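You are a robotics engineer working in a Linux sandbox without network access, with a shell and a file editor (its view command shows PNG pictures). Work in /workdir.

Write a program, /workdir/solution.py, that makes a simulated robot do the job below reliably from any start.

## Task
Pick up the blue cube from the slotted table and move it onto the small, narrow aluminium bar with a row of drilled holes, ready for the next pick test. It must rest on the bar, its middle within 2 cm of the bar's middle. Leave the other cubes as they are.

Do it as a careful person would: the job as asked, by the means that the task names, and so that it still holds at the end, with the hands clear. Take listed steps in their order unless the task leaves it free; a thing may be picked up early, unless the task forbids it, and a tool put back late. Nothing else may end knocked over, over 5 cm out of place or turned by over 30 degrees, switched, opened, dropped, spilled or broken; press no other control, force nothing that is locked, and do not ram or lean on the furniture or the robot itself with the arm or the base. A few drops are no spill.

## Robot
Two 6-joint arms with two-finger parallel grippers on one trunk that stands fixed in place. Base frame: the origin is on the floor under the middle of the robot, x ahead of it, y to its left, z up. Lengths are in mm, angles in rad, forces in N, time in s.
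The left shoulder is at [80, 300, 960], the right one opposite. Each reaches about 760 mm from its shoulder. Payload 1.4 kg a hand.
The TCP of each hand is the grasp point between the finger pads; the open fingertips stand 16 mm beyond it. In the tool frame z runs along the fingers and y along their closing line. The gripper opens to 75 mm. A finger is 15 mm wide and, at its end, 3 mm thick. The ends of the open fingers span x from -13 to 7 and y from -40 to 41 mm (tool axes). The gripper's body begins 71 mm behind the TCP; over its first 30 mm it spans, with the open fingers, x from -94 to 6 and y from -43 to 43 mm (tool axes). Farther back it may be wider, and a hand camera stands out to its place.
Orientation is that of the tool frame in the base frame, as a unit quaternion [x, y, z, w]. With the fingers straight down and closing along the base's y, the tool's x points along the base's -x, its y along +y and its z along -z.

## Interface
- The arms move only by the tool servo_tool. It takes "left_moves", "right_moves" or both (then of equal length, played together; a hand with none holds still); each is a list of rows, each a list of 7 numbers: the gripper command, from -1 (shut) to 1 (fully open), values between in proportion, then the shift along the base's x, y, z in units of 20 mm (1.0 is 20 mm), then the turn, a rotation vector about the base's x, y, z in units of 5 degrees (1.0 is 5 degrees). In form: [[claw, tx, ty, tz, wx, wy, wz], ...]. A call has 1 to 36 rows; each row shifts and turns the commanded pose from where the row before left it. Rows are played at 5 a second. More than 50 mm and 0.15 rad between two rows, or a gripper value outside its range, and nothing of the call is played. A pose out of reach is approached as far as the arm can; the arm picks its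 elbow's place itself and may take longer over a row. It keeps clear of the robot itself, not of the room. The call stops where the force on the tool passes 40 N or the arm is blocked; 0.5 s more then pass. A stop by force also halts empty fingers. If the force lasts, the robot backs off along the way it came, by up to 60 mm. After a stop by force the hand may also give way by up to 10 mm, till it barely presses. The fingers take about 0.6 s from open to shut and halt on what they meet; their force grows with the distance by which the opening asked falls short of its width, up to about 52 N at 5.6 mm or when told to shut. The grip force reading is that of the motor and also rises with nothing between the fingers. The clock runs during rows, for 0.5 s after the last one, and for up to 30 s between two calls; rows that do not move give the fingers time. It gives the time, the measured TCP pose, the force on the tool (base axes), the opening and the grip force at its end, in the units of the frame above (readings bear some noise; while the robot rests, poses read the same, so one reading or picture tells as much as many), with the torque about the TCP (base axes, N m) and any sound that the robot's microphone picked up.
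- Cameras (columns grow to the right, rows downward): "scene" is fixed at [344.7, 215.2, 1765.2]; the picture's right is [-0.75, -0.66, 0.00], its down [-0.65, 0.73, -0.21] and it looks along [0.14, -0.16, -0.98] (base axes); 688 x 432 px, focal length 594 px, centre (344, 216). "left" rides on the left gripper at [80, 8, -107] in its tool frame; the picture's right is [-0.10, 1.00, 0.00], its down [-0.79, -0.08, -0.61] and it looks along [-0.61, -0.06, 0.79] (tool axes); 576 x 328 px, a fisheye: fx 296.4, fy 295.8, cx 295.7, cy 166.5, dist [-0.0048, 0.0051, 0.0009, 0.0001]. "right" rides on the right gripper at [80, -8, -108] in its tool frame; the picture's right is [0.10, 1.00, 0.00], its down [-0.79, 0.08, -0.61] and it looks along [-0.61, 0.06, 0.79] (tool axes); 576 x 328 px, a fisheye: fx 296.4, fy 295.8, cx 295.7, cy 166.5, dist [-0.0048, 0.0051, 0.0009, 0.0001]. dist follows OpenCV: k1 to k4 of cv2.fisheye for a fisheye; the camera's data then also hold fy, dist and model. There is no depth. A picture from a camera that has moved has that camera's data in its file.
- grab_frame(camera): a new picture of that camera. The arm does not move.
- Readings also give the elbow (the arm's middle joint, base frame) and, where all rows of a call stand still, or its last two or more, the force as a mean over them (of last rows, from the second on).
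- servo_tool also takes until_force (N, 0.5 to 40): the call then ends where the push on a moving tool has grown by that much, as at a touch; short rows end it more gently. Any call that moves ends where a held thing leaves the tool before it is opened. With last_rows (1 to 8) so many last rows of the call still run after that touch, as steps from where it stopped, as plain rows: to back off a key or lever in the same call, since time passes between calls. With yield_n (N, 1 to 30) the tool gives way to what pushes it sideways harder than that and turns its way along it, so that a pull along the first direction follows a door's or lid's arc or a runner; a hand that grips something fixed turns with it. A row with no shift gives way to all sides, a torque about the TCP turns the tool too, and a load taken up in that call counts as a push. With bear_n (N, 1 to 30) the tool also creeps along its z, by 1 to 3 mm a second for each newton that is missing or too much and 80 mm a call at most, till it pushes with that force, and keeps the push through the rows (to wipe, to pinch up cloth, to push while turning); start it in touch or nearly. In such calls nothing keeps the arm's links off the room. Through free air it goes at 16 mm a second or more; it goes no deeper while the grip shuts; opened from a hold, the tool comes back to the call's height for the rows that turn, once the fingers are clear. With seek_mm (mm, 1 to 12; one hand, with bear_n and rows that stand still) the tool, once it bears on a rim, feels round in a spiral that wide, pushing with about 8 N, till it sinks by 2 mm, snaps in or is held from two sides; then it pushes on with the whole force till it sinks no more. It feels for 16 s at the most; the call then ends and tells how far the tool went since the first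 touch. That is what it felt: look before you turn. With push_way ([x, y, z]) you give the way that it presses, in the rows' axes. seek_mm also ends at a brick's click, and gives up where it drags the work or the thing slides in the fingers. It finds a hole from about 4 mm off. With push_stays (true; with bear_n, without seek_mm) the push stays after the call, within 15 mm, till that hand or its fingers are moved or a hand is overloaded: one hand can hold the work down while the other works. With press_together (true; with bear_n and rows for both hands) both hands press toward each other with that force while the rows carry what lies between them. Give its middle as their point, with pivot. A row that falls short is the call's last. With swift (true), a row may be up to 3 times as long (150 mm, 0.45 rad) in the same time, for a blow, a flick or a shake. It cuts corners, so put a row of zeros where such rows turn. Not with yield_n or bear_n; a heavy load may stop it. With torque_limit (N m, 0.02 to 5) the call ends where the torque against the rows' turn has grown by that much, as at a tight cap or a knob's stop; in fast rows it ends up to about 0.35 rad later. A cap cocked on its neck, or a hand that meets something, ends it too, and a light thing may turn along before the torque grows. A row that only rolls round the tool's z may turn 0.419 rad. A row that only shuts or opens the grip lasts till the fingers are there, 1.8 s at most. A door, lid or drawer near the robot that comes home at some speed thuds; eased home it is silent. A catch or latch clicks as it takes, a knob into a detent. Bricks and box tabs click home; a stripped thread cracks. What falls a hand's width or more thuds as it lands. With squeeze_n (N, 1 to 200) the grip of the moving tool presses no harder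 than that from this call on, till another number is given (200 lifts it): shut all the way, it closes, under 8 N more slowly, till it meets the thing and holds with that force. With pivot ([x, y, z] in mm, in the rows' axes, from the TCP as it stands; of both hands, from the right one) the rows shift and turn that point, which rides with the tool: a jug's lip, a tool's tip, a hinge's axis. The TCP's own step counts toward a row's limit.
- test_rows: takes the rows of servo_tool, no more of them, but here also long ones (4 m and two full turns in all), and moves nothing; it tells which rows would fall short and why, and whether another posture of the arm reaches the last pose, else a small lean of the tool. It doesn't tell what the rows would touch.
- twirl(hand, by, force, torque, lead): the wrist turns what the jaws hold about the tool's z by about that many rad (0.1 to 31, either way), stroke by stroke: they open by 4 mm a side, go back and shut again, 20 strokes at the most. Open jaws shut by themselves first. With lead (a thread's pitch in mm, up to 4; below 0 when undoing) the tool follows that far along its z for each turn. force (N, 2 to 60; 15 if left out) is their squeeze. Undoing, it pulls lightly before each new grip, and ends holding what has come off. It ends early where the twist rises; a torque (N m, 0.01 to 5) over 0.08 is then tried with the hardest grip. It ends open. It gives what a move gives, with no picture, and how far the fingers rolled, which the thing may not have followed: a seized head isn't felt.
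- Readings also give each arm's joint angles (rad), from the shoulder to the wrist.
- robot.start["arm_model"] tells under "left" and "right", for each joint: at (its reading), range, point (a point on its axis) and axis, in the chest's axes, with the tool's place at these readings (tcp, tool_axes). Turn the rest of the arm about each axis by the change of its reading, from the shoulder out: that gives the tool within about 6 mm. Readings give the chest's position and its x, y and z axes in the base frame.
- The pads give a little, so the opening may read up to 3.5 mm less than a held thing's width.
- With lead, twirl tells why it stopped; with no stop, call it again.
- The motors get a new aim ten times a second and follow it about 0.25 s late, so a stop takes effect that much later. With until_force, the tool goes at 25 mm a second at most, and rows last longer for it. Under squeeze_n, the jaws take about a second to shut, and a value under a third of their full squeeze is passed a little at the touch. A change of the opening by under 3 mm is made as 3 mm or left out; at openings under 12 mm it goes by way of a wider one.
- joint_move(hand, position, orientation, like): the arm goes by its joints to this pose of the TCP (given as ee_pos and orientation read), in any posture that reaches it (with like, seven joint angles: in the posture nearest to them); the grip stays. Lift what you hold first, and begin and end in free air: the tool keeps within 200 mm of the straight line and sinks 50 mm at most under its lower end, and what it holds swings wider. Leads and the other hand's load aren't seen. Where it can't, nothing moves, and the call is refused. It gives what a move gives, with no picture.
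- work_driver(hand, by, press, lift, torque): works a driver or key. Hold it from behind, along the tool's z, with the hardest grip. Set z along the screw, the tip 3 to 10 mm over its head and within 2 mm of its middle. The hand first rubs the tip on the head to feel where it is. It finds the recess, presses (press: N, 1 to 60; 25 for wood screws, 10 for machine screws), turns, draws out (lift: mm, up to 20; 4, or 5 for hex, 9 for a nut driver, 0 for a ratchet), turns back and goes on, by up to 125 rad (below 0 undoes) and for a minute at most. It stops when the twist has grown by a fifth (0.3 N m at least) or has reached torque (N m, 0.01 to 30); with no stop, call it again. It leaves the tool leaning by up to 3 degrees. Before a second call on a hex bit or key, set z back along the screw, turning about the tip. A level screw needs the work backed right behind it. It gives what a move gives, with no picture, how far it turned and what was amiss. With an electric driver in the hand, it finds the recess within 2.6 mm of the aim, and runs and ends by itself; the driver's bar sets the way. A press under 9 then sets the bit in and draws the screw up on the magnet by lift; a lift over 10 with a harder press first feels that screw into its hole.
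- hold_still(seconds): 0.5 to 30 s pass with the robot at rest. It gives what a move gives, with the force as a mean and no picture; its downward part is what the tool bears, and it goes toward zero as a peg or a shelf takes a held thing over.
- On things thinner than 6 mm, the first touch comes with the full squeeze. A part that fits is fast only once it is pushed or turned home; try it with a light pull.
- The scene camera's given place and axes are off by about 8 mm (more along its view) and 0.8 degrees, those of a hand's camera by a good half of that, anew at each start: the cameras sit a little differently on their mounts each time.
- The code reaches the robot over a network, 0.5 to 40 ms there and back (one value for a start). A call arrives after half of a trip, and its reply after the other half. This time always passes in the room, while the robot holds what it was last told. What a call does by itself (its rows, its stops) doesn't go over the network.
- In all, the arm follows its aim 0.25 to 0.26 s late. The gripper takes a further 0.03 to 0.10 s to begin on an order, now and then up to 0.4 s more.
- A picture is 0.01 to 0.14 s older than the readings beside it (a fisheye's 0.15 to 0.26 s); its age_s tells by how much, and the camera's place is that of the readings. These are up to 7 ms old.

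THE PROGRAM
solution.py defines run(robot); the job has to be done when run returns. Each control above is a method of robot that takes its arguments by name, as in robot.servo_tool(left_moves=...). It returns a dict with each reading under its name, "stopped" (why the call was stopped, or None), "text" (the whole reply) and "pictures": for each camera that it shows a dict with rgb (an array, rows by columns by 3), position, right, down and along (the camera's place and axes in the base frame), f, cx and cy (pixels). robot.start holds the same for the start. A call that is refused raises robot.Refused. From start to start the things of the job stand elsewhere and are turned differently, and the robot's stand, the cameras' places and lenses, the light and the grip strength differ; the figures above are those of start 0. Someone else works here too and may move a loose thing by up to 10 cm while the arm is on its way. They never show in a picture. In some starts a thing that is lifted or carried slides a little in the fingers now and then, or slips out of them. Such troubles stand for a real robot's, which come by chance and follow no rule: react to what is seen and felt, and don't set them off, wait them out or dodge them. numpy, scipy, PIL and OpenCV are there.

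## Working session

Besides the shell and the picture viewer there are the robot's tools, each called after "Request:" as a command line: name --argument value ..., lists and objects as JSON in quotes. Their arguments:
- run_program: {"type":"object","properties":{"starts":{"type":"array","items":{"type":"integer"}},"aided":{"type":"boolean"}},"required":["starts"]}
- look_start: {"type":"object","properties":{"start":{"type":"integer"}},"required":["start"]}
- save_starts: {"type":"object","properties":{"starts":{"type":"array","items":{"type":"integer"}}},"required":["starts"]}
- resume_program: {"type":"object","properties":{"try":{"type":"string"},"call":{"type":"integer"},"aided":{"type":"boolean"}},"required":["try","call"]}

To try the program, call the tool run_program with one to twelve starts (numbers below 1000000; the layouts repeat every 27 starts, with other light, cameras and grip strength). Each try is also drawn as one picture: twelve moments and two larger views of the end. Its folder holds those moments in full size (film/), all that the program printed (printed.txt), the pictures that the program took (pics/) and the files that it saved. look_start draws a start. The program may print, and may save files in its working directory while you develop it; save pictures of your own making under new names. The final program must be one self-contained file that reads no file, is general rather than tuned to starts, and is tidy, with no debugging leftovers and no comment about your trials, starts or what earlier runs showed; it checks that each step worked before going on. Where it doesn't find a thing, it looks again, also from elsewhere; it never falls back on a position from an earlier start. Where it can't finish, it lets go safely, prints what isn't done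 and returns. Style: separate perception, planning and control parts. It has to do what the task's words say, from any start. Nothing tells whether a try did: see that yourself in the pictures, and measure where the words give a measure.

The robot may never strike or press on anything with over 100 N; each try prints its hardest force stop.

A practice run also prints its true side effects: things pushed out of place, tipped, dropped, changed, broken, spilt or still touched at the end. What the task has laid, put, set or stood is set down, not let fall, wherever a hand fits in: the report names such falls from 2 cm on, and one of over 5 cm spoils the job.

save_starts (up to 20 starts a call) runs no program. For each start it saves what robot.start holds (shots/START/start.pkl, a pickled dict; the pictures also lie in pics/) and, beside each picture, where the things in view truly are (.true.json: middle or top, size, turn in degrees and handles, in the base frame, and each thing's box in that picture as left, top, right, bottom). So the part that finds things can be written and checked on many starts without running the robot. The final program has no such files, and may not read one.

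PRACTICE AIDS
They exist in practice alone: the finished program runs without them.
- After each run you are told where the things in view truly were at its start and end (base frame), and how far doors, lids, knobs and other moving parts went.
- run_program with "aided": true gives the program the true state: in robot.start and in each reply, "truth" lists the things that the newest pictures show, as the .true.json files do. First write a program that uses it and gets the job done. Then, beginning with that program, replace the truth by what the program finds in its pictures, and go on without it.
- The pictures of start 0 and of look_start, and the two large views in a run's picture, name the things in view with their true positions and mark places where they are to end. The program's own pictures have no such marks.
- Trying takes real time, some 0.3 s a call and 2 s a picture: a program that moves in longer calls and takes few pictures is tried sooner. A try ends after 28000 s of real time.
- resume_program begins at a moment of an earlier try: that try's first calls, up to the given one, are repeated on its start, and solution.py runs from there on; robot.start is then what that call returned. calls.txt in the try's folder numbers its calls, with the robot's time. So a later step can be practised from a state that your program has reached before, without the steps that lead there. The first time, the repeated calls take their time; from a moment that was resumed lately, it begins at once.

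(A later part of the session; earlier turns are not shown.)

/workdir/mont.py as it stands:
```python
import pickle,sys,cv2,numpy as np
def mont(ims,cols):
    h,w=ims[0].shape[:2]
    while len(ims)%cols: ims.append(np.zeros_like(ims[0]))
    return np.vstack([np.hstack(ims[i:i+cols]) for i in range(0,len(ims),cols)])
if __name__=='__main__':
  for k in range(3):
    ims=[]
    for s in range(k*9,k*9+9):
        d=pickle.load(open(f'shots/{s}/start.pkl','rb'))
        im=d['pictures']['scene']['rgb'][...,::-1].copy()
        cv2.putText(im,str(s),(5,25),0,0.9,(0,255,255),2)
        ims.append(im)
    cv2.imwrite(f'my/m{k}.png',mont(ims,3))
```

View /workdir/my/m0.png

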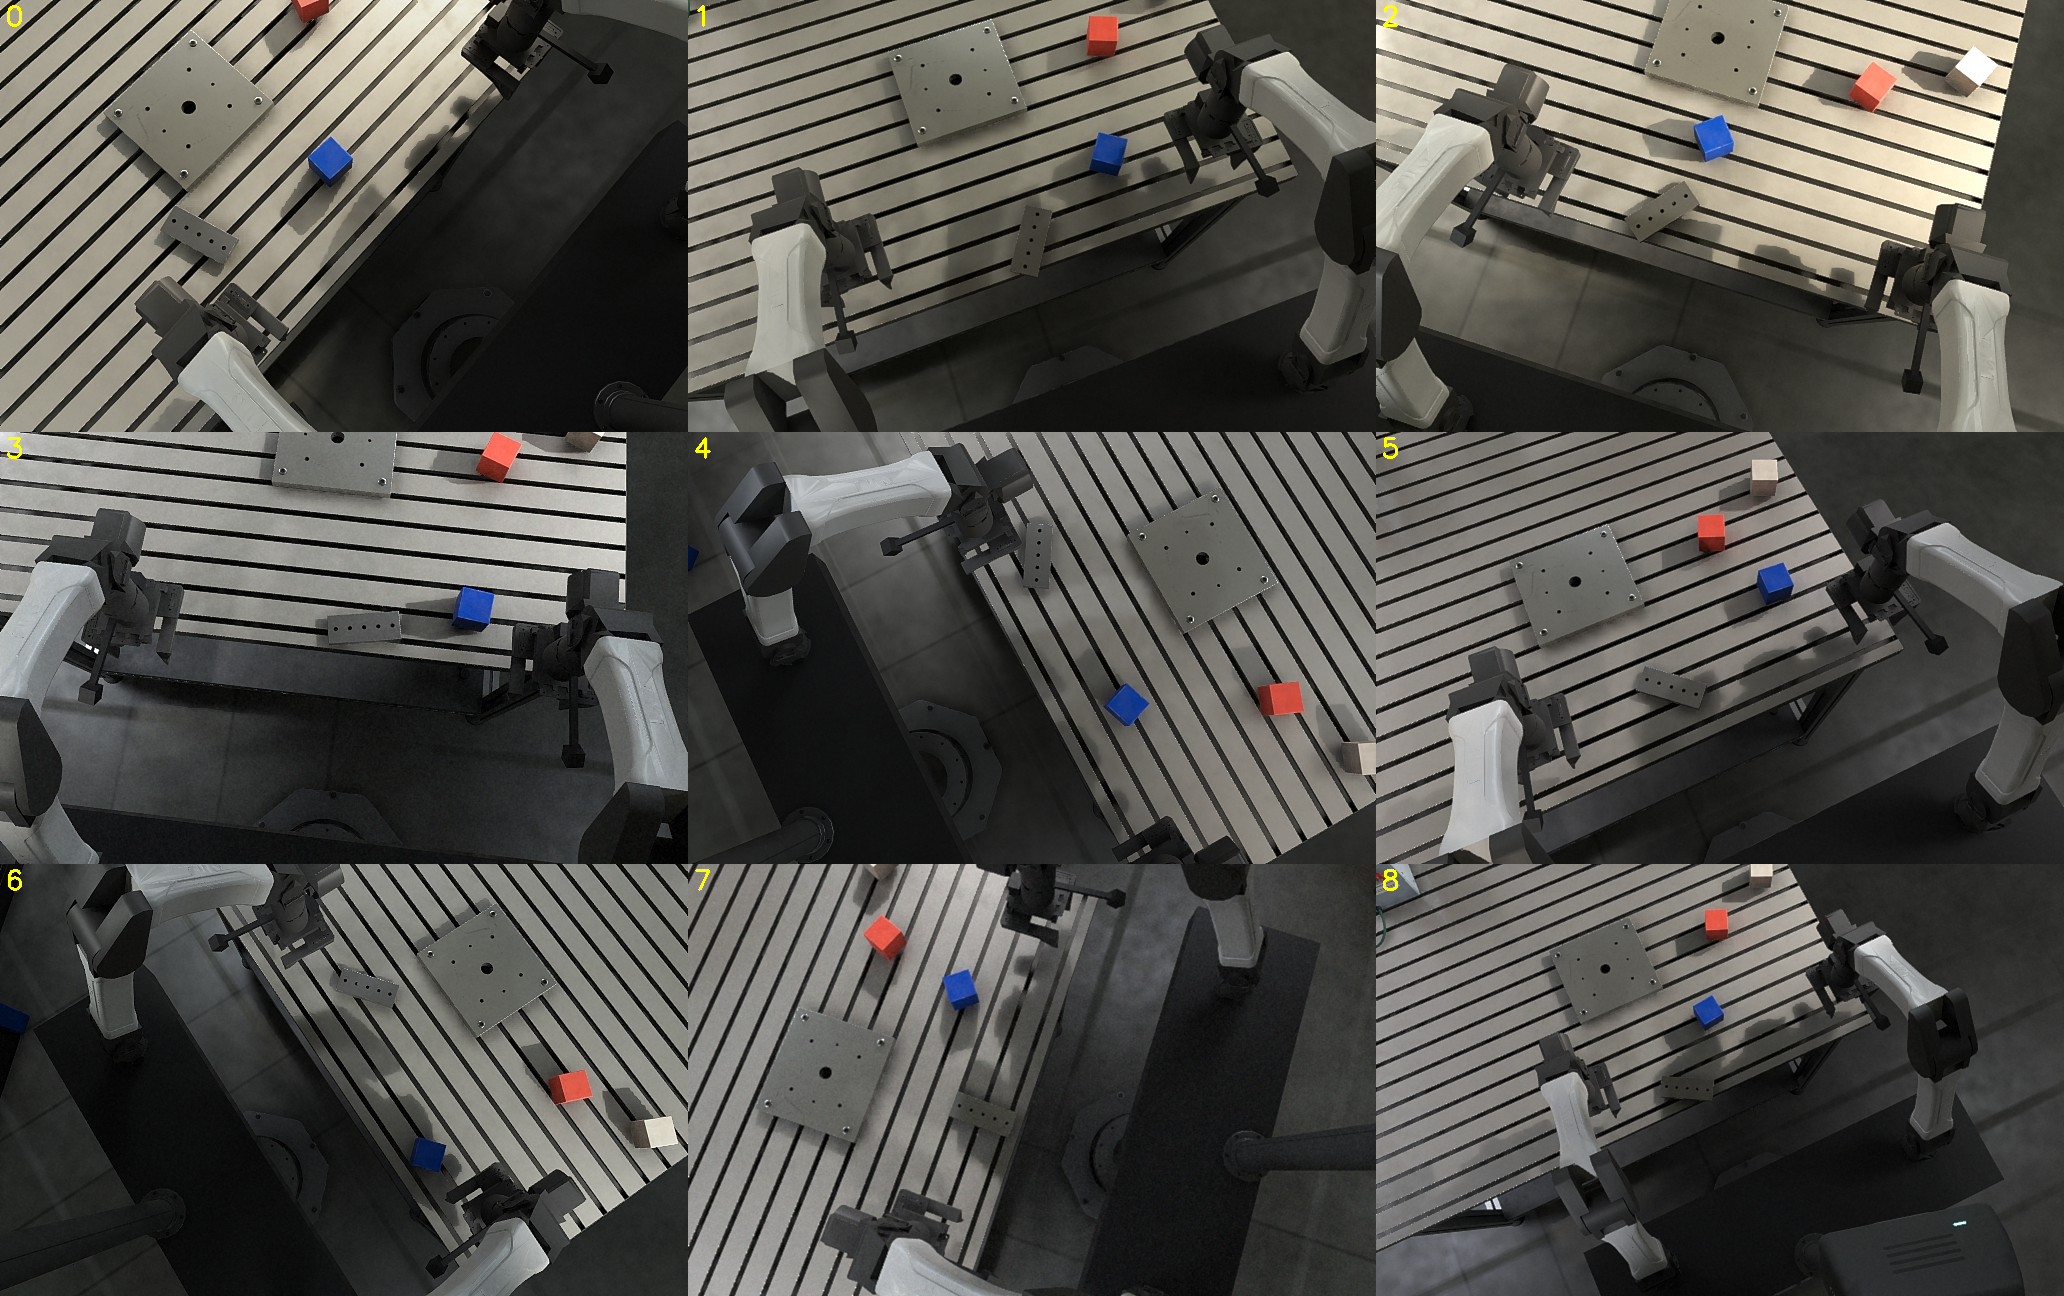

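View /workdir/my/m1.png

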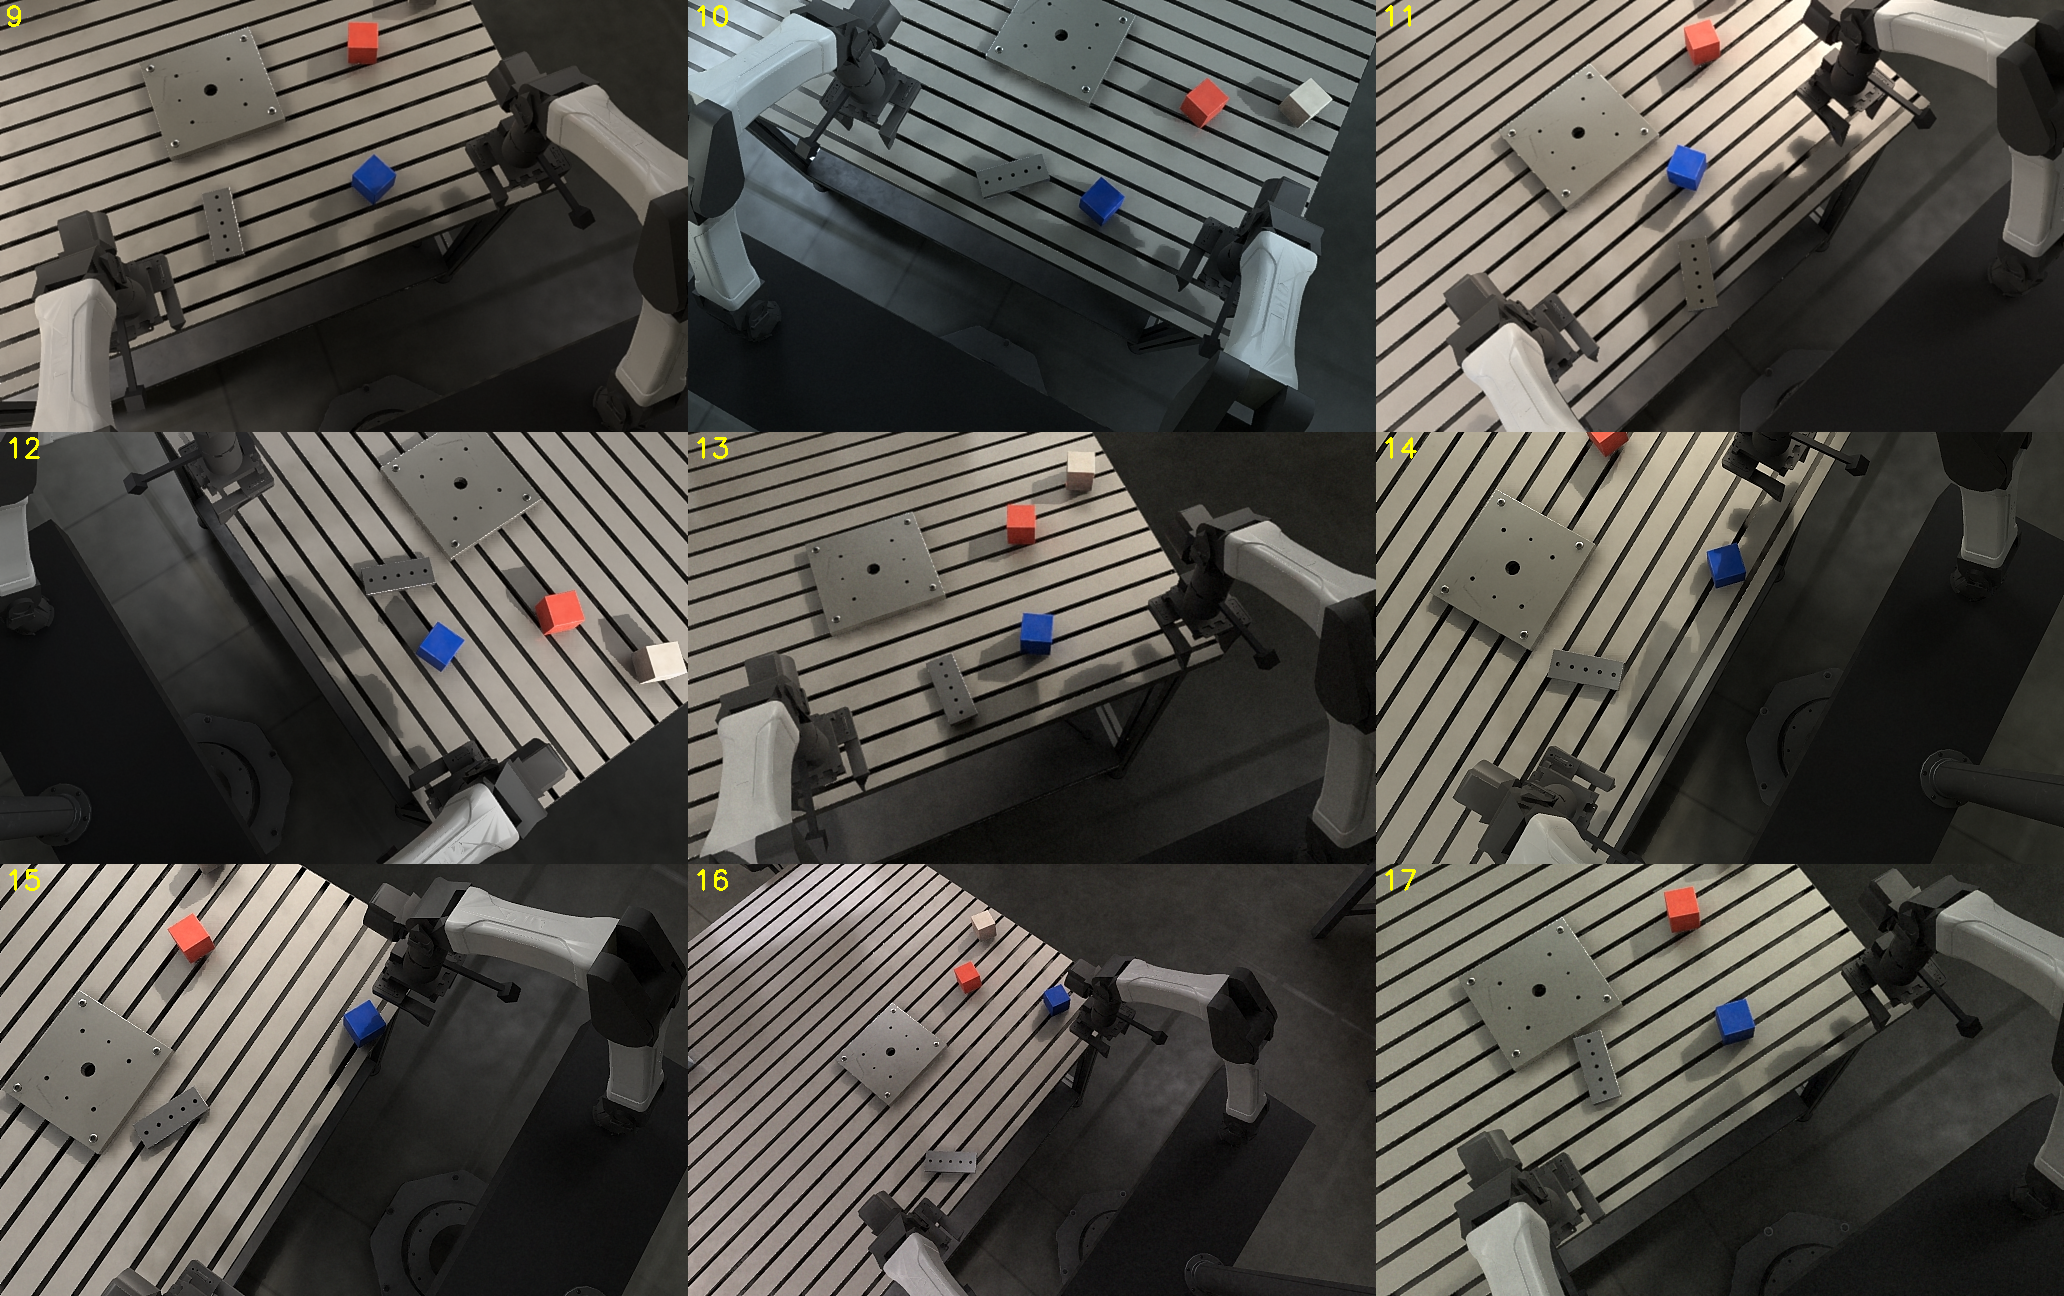

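View /workdir/my/m2.png

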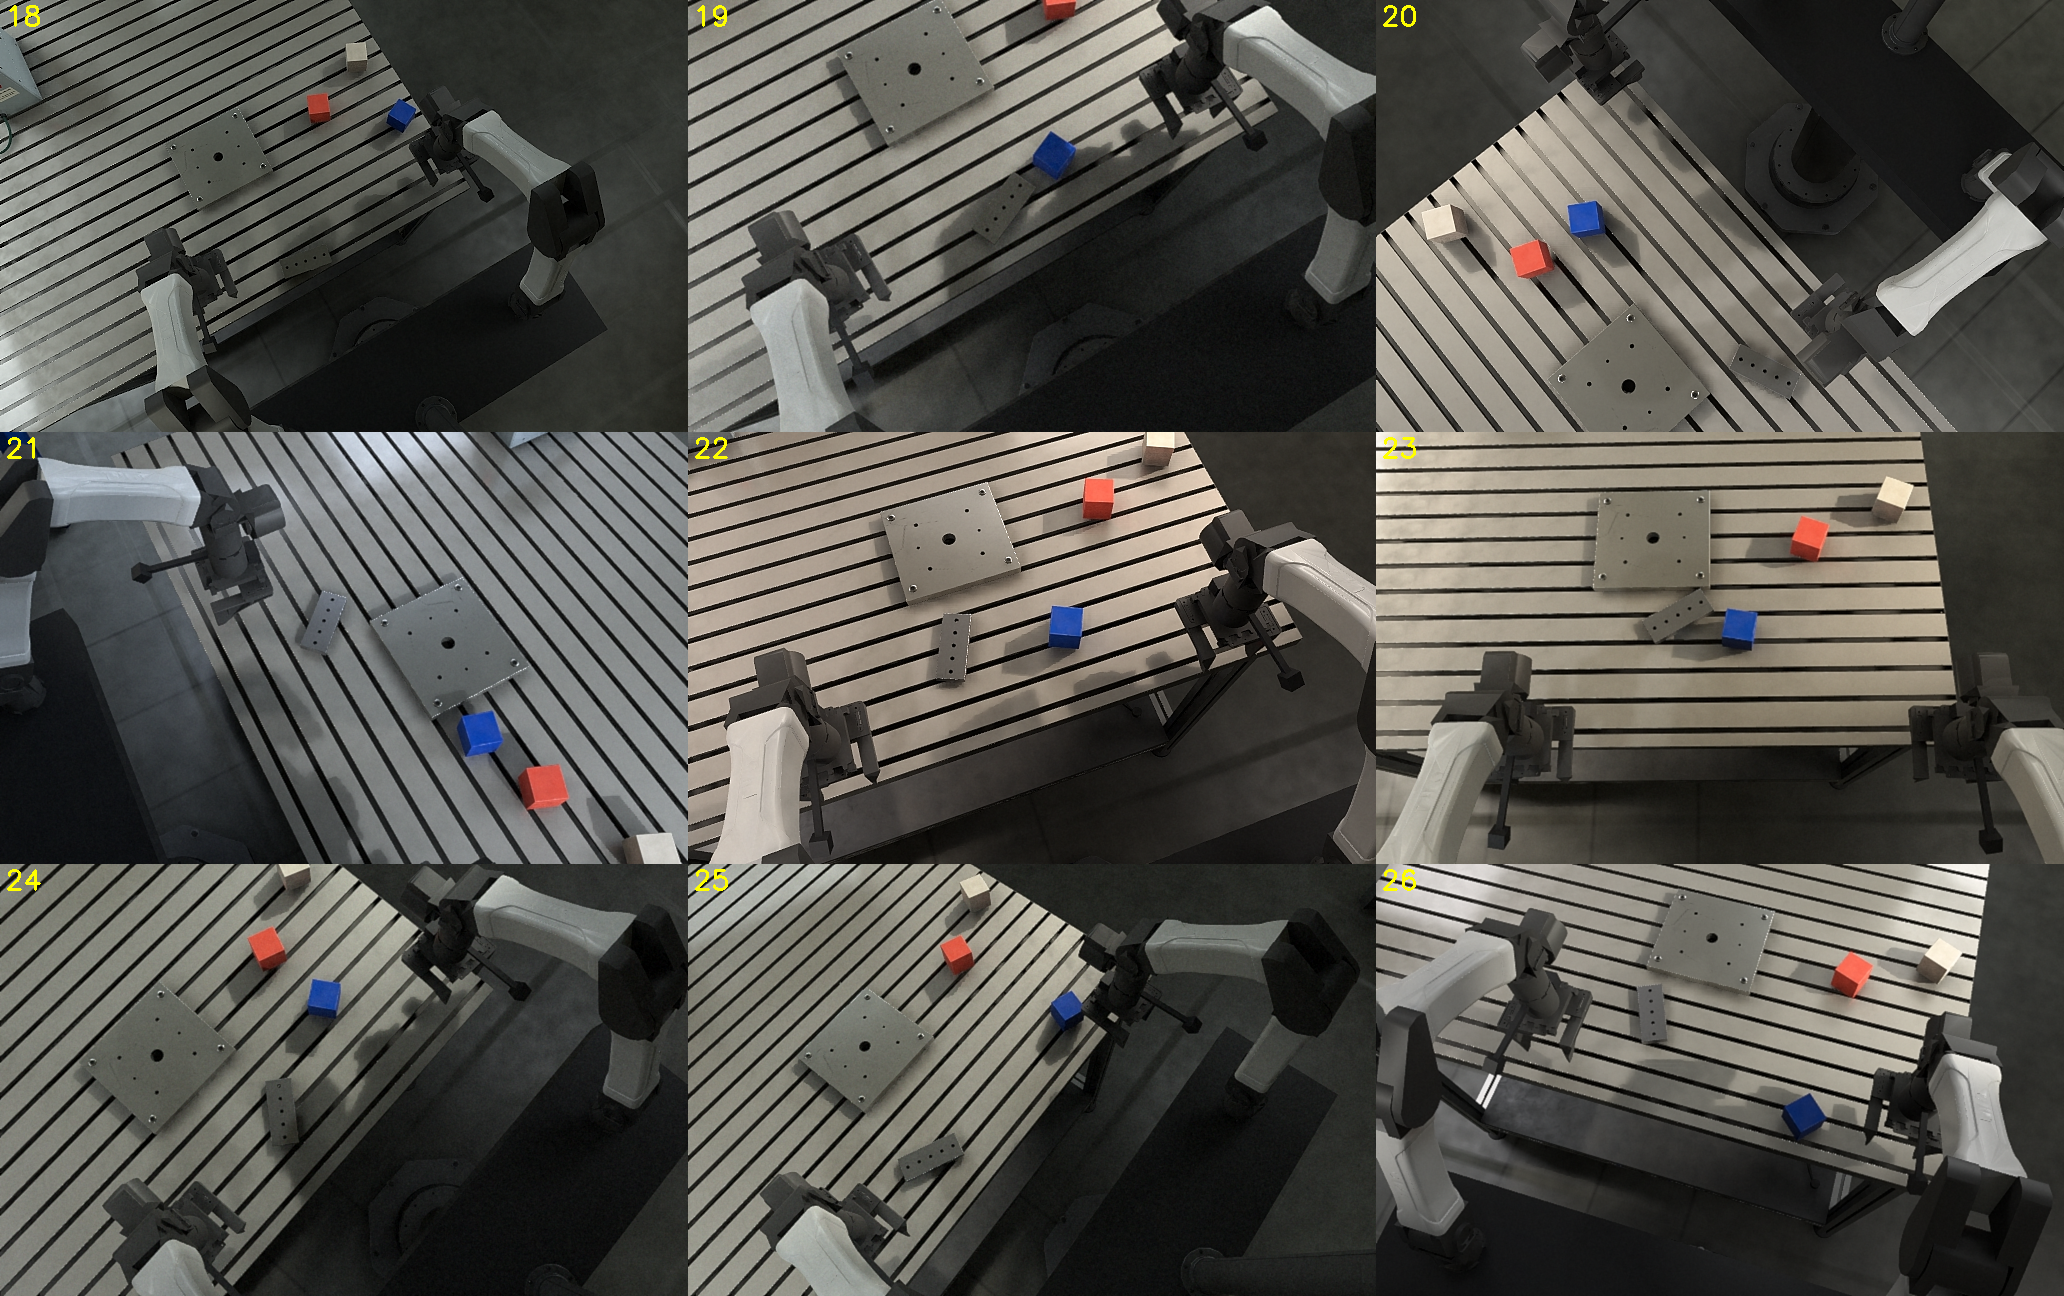

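```bash
cd /workdir; cat > util.py <<'E'
import pickle,json,numpy as np,cv2,os
from mont import mont
def load(s):
    d=pickle.load(open(f'shots/{s}/start.pkl','rb'))
    t={x['name']:x for x in json.load(open(f'shots/{s}/pics/000_scene.true.json'))['things']}
    return d,t
def starts(): return sorted(int(x) for x in os.listdir('shots'))
def proj(p,P):
    R=np.array([p['right'],p['down'],p['along']]); q=(np.asarray(P,float)-np.array(p['position']))@R.T
    if p.get('model')=='fisheye':
        r=np.hypot(q[...,0],q[...,1]); th=np.arctan2(r,q[...,2]); k=p['dist']
        td=th*(1+k[0]*th**2+k[1]*th**4+k[2]*th**6+k[3]*th**8); s=td/np.maximum(r,1e-9)
        return np.stack([p['cx']+p['f']*q[...,0]*s,p['cy']+p['fy']*q[...,1]*s],-1)
    return np.stack([p['cx']+p['f']*q[...,0]/q[...,2],p['cy']+p['f']*q[...,1]/q[...,2]],-1)
def crop(p,c,yaw,z,w,h,res):
    u,v=np.meshgrid(np.arange(-w,w,res),np.arange(h,-h,-res)); a=np.radians(yaw)
    P=np.stack([c[0]+u*np.cos(a)-v*np.sin(a),c[1]+u*np.sin(a)+v*np.cos(a),u*0+z],-1)
    m=proj(p,P).astype(np.float32)
    return cv2.remap(p['rgb'],m[...,0],m[...,1],cv2.INTER_CUBIC)[...,::-1].copy()
E
cat > c1.py <<'E'
from util import *
ims=[];ims2=[]
for s in range(40):
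    d,t=load(s); b=t['drilled aluminium bar'];p=d['pictures']['scene']
    im=crop(p,b['centre'],b['yaw'],862,95,55,0.5); im=cv2.convertScaleAbs(im,alpha=1.5); cv2.putText(im,str(s),(5,25),0,0.7,(0,255,255),2); ims.append(im)
    b=t['blue cube']
    im=crop(p,b['centre'],b['yaw'],900,60,60,0.5); cv2.putText(im,str(s),(5,25),0,0.7,(0,255,255),2); ims2.append(im)
cv2.imwrite('my/bars.png',mont(ims,5));cv2.imwrite('my/cubes.png',mont(ims2,8))
E
python3 c1.py
```

```text
(no output)
```

View /workdir/my/bars.png

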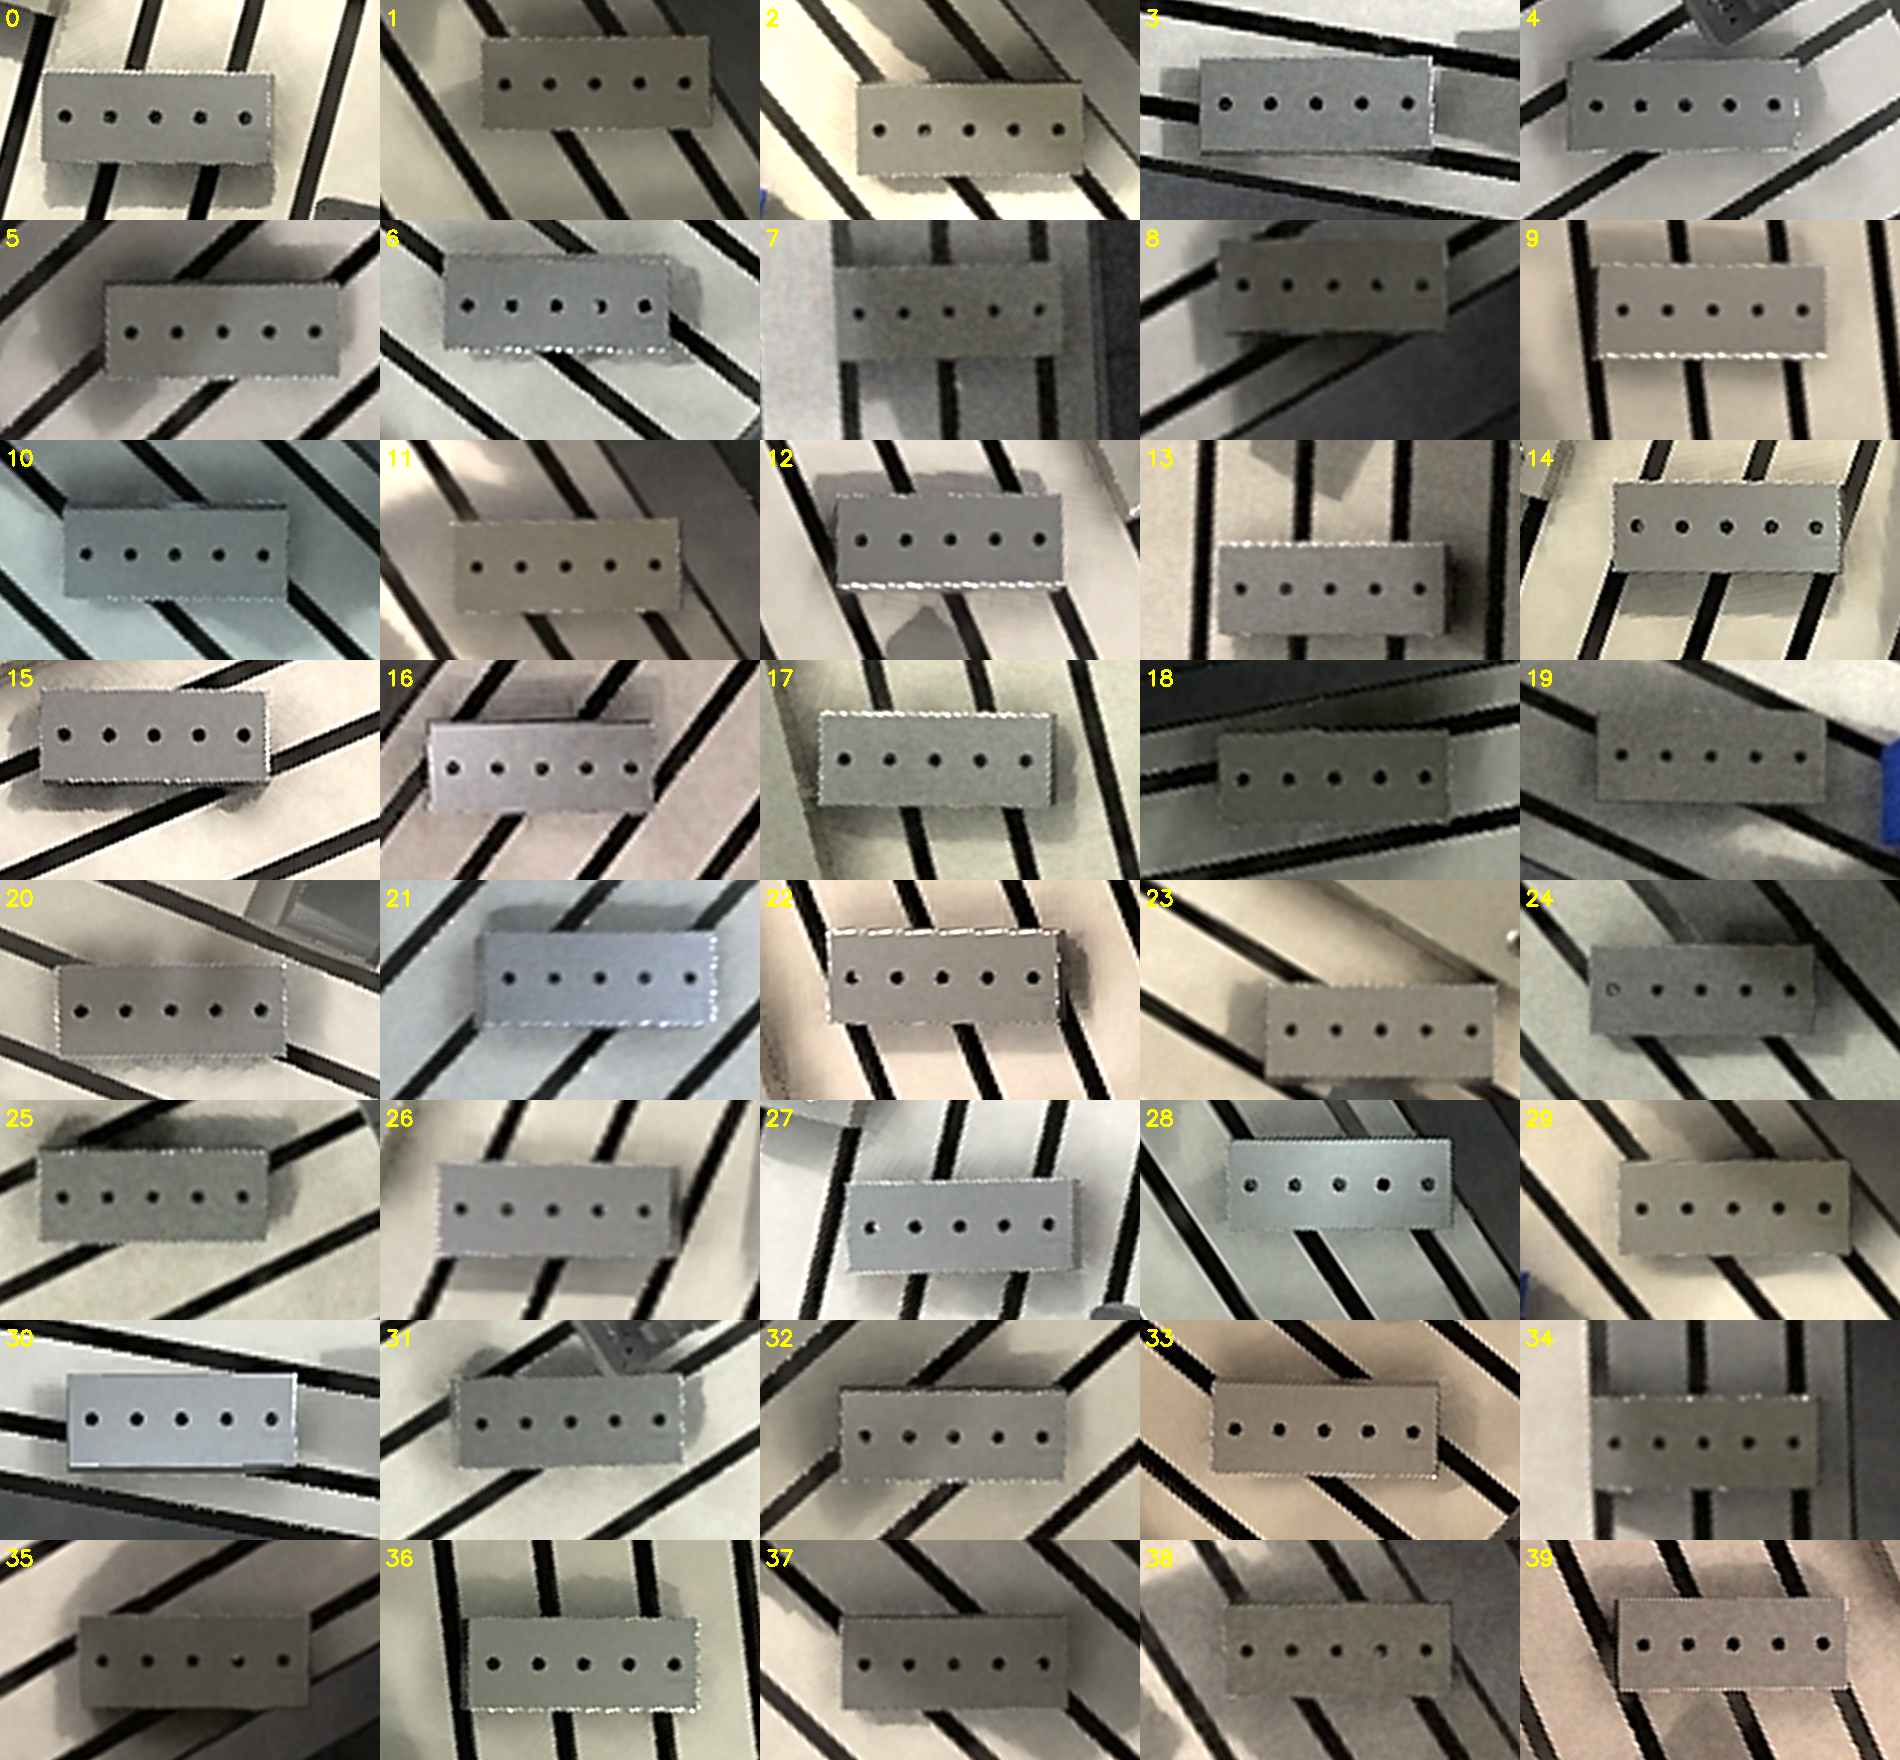

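View /workdir/my/cubes.png

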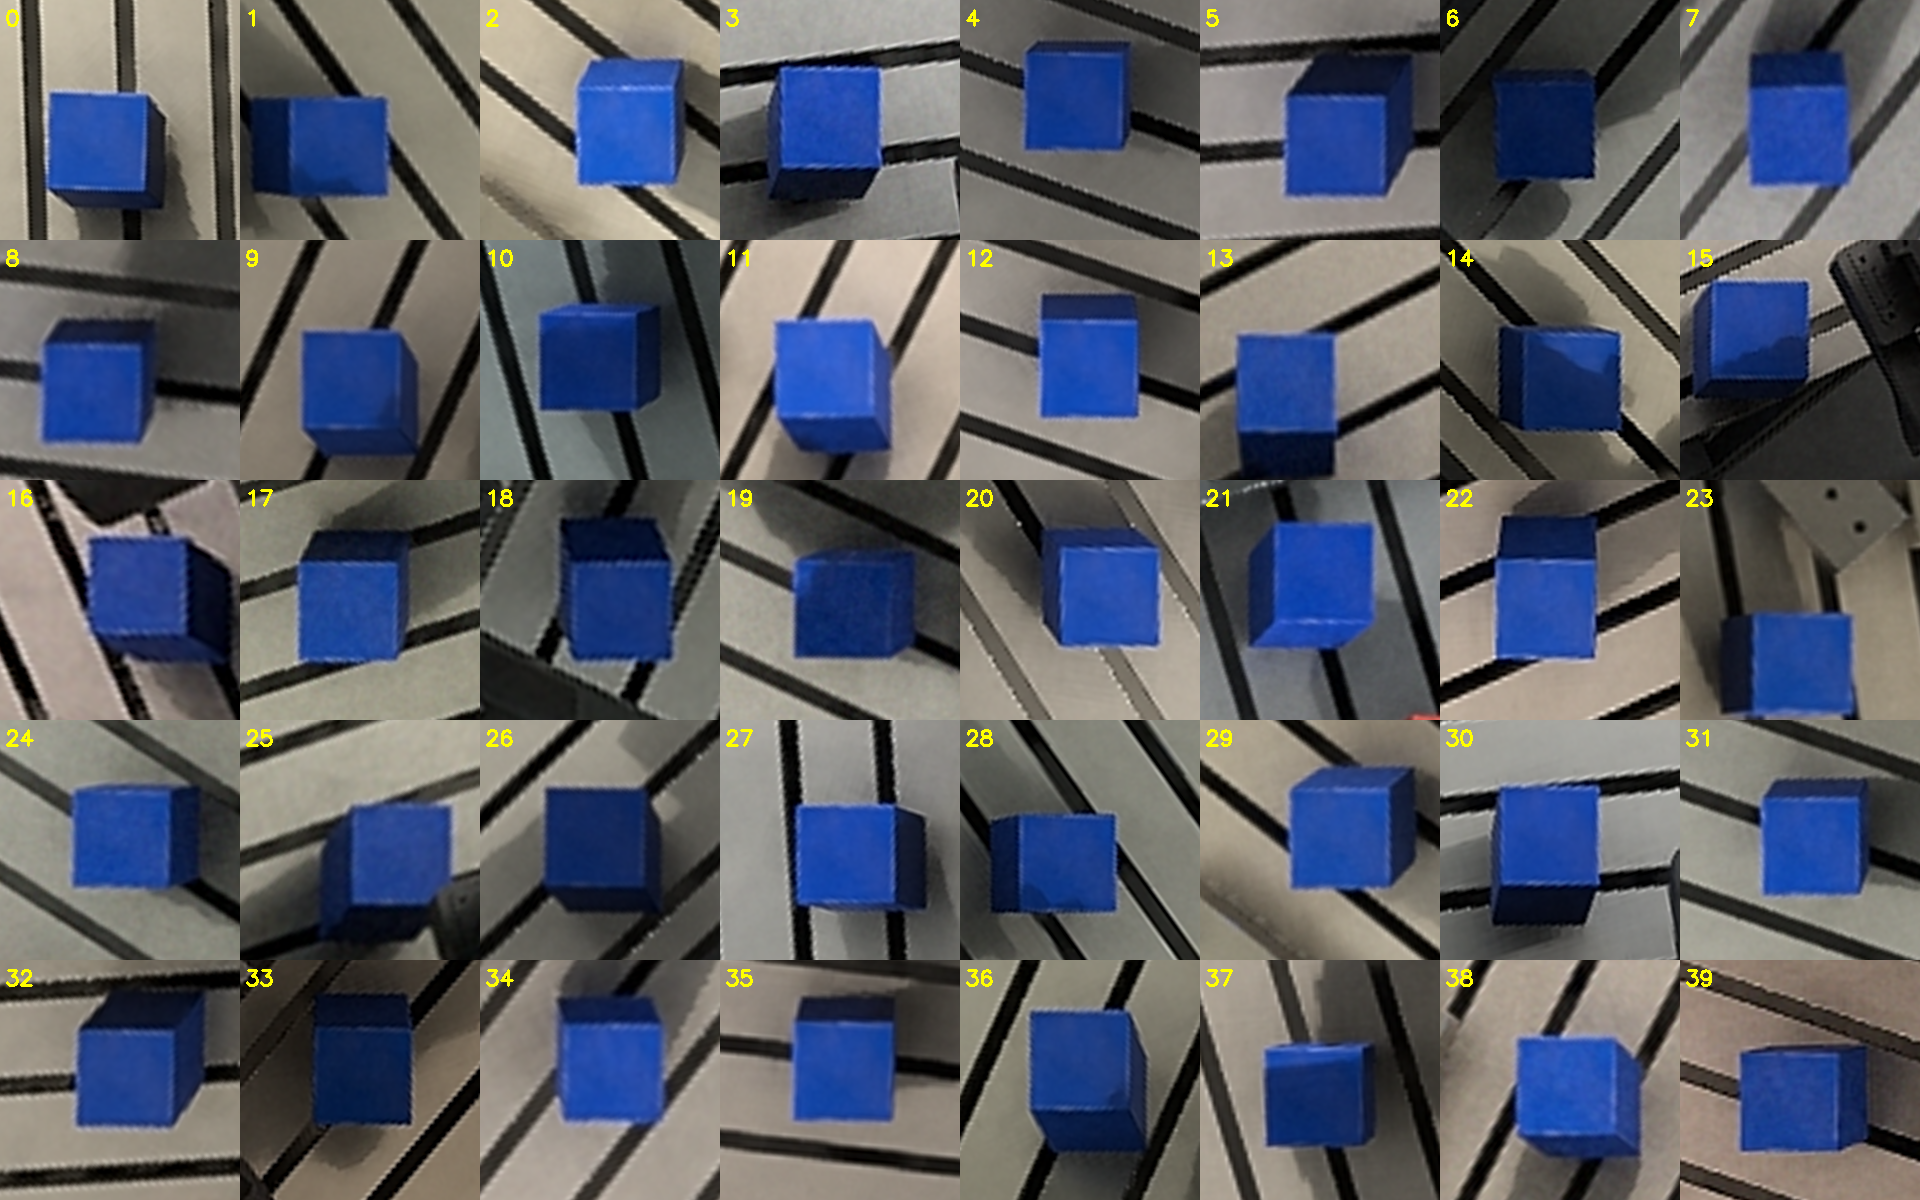

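```bash
cd /workdir; cat > kin.py <<'E'
import numpy as np
from scipy.spatial.transform import Rotation as Rot
def wrap(a,period=2*np.pi): return (a+period/2)%period-period/2
def tool_axes(heading,tilt):
    return Rot.from_euler('ZY',[heading,-tilt]).as_matrix()@np.diag([-1.,1,-1])
class Kin:
    def __init__(s,m,chest):
        s.at=np.array(m['at']);s.range=np.array(m['range']);s.pt=np.array(m['point'])+chest;s.ax=np.array(m['axis'])
        s.tcp=np.array(m['tcp'])+chest;s.R0=np.array(m['tool_axes']).T
        p=s.pt
        s.W0=p[6]+s.ax[6]*((p[5]-p[6])@s.ax[6])
        s.wt=s.R0.T@(s.W0-s.tcp)
        s.l1=np.linalg.norm(p[3]-p[1]);s.l2=np.linalg.norm(p[4]-p[3]);s.l3=np.linalg.norm(s.W0-p[4])
        s.off=np.linalg.norm((p[1]-p[0])[:2])
        s.sign=np.sign([s.ax[0][2],1,0,1,1,s.ax[5][0],s.ax[6][2]])
        s.zero=s.angles(s.tcp,s.R0)[0]
    def angles(s,pos,R):
        W=pos+R@s.wt-np.array([*s.pt[0][:2],s.pt[1][2]])
        a=np.arctan2(W[1],W[0])
        pitch,swing,roll=Rot.from_matrix(Rot.from_euler('z',-a).as_matrix()@R@np.diag([-1.,1,-1])).as_euler('YXZ')
        r=np.hypot(W[0],W[1])-s.off+s.l3*np.sin(pitch);h=W[2]+s.l3*np.cos(pitch)
        d=np.hypot(r,h)
        bend=np.arccos(np.clip((d*d-s.l1**2-s.l2**2)/(2*s.l1*s.l2),-1,1))
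        up=-np.arctan2(h,r)-np.arctan2(s.l2*np.sin(bend),s.l1+s.l2*np.cos(bend))
        return np.array([a,up,0,bend,pitch-up-bend,swing,roll]),s.l1+s.l2-d
    def ik(s,pos,R):
        a,slack=s.angles(pos,R)
        return s.at+s.sign*wrap(a-s.zero),slack
    def fk(s,q):
        p=s.tcp.copy();R=s.R0.copy()
        for i in range(6,-1,-1):
            M=Rot.from_rotvec(s.ax[i]*(q[i]-s.at[i])).as_matrix()
            p=s.pt[i]+M@(p-s.pt[i]);R=M@R
        return p,R
    def margin(s,pos,R):
        q,sl=s.ik(pos,R);m=np.minimum(q-s.range[:,0],s.range[:,1]-q);m[2]=9
        return sl,m.min()
E
cat > k1.py <<'E'
from util import *
from kin import *
d,t=load(0)
for h in ('left','right'):
    k=Kin(d['arm_model'][h],np.array(d['chest position']));print(k.wt,k.l1,k.l2,k.l3,k.off)
    R=tool_axes(0.5,0.6);q,sl=k.ik(np.array([500,0,900.]),R);p,R2=k.fk(q);print(q,sl,p,np.abs(R-R2).max())
for s in range(27):
    d,t=load(s);c=t['blue cube'];b=t['drilled aluminium bar'];out=[]
    for h in ('left','right'):
        k=Kin(d['arm_model'][h],np.array(d['chest position']))
        def ok(p,hd,ti):
            for dz in (0,45):
                sl,m=k.margin(np.array(p)+[0,0,dz],tool_axes(np.radians(hd),np.radians(ti)))
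                if sl<15 or m<0.12: return False
            return True
        pk=[ti for ti in range(0,76,5) if any(ok(np.array(c['centre'])+[0,0,5],c['yaw']+90*i,ti) for i in range(4))]
        pl=[ti for ti in range(0,76,5) if any(ok(np.array(b['centre'])+[0,0,36],hd,ti) for hd in range(-180,180,10))]
        out.append(f"{h} pick {pk[:1]+pk[-1:]} place {pl[:1]+pl[-1:]}".ljust(40))
    print(s,c['centre'][:2],b['centre'][:2],*out)
E
python3 k1.py
```

```text
[-4.40790637e+01  3.77465473e-02 -1.66350779e+02] 263.9920832146298 252.28388771382134 73.9699075172257 20.000249998437518
[0.69904173 0.98929509 0.         0.70732989 1.20137132 2.12480951
 1.12942449] 14.003103021902916 [ 5.00005007e+02 -2.44563657e-02  9.00008655e+02] 5.054828860889815e-05
[-4.39499988e+01  1.32764537e-02 -1.66252529e+02] 264.0383494873425 252.20158603783602 74.07230828533514 20.0
[0.61012762 0.67598788 0.         1.30539401 0.56299521 1.63278552
 0.0909053 ] 71.45638331162269 [ 5.00009596e+02 -1.60222722e-02  8.99989703e+02] 4.9925483534597284e-05
0 [531.0, 14.0] [605.0, 235.0] left pick [30, 75] place [30, 75]        right pick [40, 75] place []            
1 [487.0, -149.0] [395.0, 21.0] left pick [45, 75] place [0, 75]         right pick [5, 75] place [0, 75]        
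2 [588.0, 51.0] [452.0, 95.0] left pick [40, 75] place [0, 75]         right pick [50, 75] place [30, 75]      
3 [531.0, -198.0] [487.0, -32.0] left pick [75, 75] place [30, 75]        right pick [15, 75] place [20, 75]      
4 [518.0, -61.0] [513.0, 240.0] left pick [40, 75] place [0, 75]         right pick [20, 75] place [65, 75]      
5 [553.0, -185.0] [453.0, 64.0] left pick [] place [0, 75]               right pick [20, 75] place [30, 75]      
6 [412.0, -179.0] [502.0, 146.0] left pick [40, 75] place [10, 75]        right pick [0, 75] place [50, 75]       
7 [533.0, -123.0] [421.0, 79.0] left pick [50, 75] place [0, 75]         right pick [20, 75] place [25, 75]      
8 [517.0, -18.0] [386.0, 95.0] left pick [35, 75] place [0, 75]         right pick [30, 75] place [20, 75]      
9 [511.0, -97.0] [534.0, 153.0] left pick [45, 75] place [20, 75]        right pick [15, 75] place [55, 75]      
10 [469.0, -95.0] [449.0, 55.0] left pick [35, 75] place [0, 75]         right pick [10, 75] place [25, 75]      
11 [536.0, -42.0] [395.0, 61.0] left pick [40, 75] place [0, 75]         right pick [30, 75] place [20, 75]      
12 [562.0, -112.0] [582.0, 24.0] left pick [60, 75] place [40, 75]        right pick [25, 75] place [45, 75]      
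13 [536.0, -66.0] [504.0, 94.0] left pick [40, 75] place [15, 75]        right pick [30, 75] place [40, 75]      
14 [415.0, -121.0] [527.0, 131.0] left pick [30, 75] place [20, 75]        right pick [0, 75] place [50, 75]       
15 [480.0, -204.0] [659.0, 89.0] left pick [55, 75] place [50, 75]        right pick [0, 75] place [70, 75]       
16 [581.0, -313.0] [519.0, 154.0] left pick [] place [15, 75]              right pick [25, 75] place [50, 75]      
17 [536.0, -82.0] [602.0, 138.0] left pick [45, 75] place [35, 75]        right pick [30, 75] place [65, 75]      
18 [584.0, -289.0] [388.0, 84.0] left pick [] place [0, 75]               right pick [25, 75] place [20, 75]      
19 [465.0, -76.0] [434.0, 35.0] left pick [30, 75] place [0, 75]         right pick [10, 75] place [20, 75]      
20 [637.0, -116.0] [577.0, 283.0] left pick [70, 75] place [25, 75]        right pick [50, 75] place []            
21 [666.0, -111.0] [552.0, 188.0] left pick [] place [20, 75]              right pick [55, 75] place [65, 75]      
22 [535.0, -81.0] [570.0, 97.0] left pick [45, 75] place [30, 75]        right pick [25, 75] place [50, 75]      
23 [636.0, -1.0] [669.0, 102.0] left pick [55, 75] place [50, 75]        right pick [60, 75] place [75, 75]      
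24 [562.0, -122.0] [484.0, 75.0] left pick [55, 75] place [15, 75]        right pick [25, 75] place [35, 75]      
25 [435.0, -257.0] [461.0, 134.0] left pick [70, 75] place [0, 75]         right pick [0, 75] place [40, 75]       
26 [409.0, -151.0] [531.0, 157.0] left pick [35, 75] place [20, 75]        right pick [0, 75] place [55, 75]       
```

```bash
cd /workdir; cat kin.py > solution.py; cat >> solution.py <<'E'
import pickle
np.set_printoptions(precision=1,suppress=True,linewidth=200)
def run(robot):
    st=robot.start; T={x['name']:x for x in (st['truth'] if isinstance(st['truth'],list) else st['truth']['things'])}
    print(T)
    cmd={h:[np.array(st[h+'_ee_pos']),Rot.from_quat(st[h+'_orientation']).as_matrix()] for h in ('left','right')}
    S={'r':st}; log=[]
    def move(h,p,R,g,step=25,**kw):
        d=np.array(p)-cmd[h][0];w=Rot.from_matrix(R@cmd[h][1].T).as_rotvec()
        n=int(max(1,np.ceil(np.linalg.norm(d)/step),np.ceil(np.linalg.norm(w)/0.1)))
        rows=[[g,*map(float,d/n/20),*map(float,np.degrees(w)/n/5)]]*n
        r=robot.servo_tool(**{h+'_moves':rows},**kw);cmd[h]=[np.array(p,float),R];S['r']=r
        print(h,'t',r['clock'],'cmd',cmd[h][0],'err',np.array(r[h+'_ee_pos'])-p,np.degrees(Rot.from_matrix(Rot.from_quat(r[h+'_orientation']).as_matrix()@R.T).as_rotvec()),'F',r[h+'_force'],r[h+'_grip_width'],r[h+'_finger_force'],r['stopped'],list(r['pictures']))
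        return r
    def shot(c,tag):
        r=robot.grab_frame(camera=c);log.append((tag,c,r,{k:v for k,v in S['r'].items() if k!='pictures'}));return r
    for h,s in (('left',1),('right',-1)):
        r=move(h,cmd[h][0]+[0,0,80],cmd[h][1],1)
        move(h,np.array([300,s*420,1000.]),tool_axes(s*0.4,0),1)
    print(r['text']);print(list(r))
    r=shot('scene','parked');print(r['text'],list(r))
    c=T['blue cube'];b=T['drilled aluminium bar']
    best=None
    for h in ('left','right'):
        k=Kin(st['arm_model'][h],np.array(st['chest position']))
        def sl(p,hd,ti):
            o=[k.margin(np.array(p)+[0,0,dz],tool_axes(np.radians(hd),np.radians(ti))) for dz in (0,45)]
            return min(x[0] for x in o) if min(x[1] for x in o)>0.12 else -99
        for ti in range(20,56,5):
            a=max((sl(np.array(c['centre'])+[0,0,5],c['yaw']+90*i,ti),c['yaw']+90*i) for i in range(4))
            e=max((sl(np.array(b['centre'])+[0,0,36],hd,ti),hd) for hd in range(-90,90,10))
            if a[0]>10 and e[0]>10 and (best is None or ti<best[0]): best=(ti,h,a[1],e[1])
    print(best);ti,h,a,e=best;ti,a,e=np.radians([ti,a,e])
    R=tool_axes(a,ti);g=np.array(c['centre'])+[0,0,10];f=np.array([np.cos(a),np.sin(a),0])
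    move(h,g-f*60+[0,0,110],R,1);shot(h,'high')
    move(h,g-f*40+[0,0,60],R,1);r=shot(h,'hover');shot('scene','hover')
    c={x['name']:x for x in r['truth']}['blue cube'];print(c);g=np.array(c['centre'])+[0,0,10]
    for dd in ([2,0,0],[4,0,0],[8,0,0],[8,4,0],[8,8,0],[8,8,4],[8,8,8],[0,0,0]):
        move(h,g-f*40+[0,0,60]+dd,R,1)
    move(h,g-f*25+[0,0,35],R,1,10);shot(h,'near')
    move(h,g,R,1,8);shot(h,'at')
    move(h,g,R,-1);shot(h,'shut')
    move(h,g+[0,0,45],R,-1,10);shot(h,'lift');shot('scene','lift')
    R=tool_axes(e,ti);f=np.array([np.cos(e),np.sin(e),0]);g=np.array(b['centre'])+[0,0,41]
    move(h,g+[0,0,33]-f*60,R,-1,15);shot(h,'before')
    move(h,g+[0,0,33],R,-1,15);shot(h,'over');shot('scene','over')
    for dz in (20,10,5,0,-5,-10):
        r=move(h,g+[0,0,dz],R,-1,5);r=shot(h,f'down{dz}');print([x for x in r['truth'] if x['name']=='blue cube'])
    move(h,g+[0,0,-10],R,1);shot(h,'open')
    move(h,g-R[:,2]*60,R,1,10);shot(h,'back')
    move(h,g-f*120+[0,0,120],R,1);shot(h,'away');shot('scene','away')
    pickle.dump(log,open('log.pkl','wb'))
E
```

```text
(no output)
```

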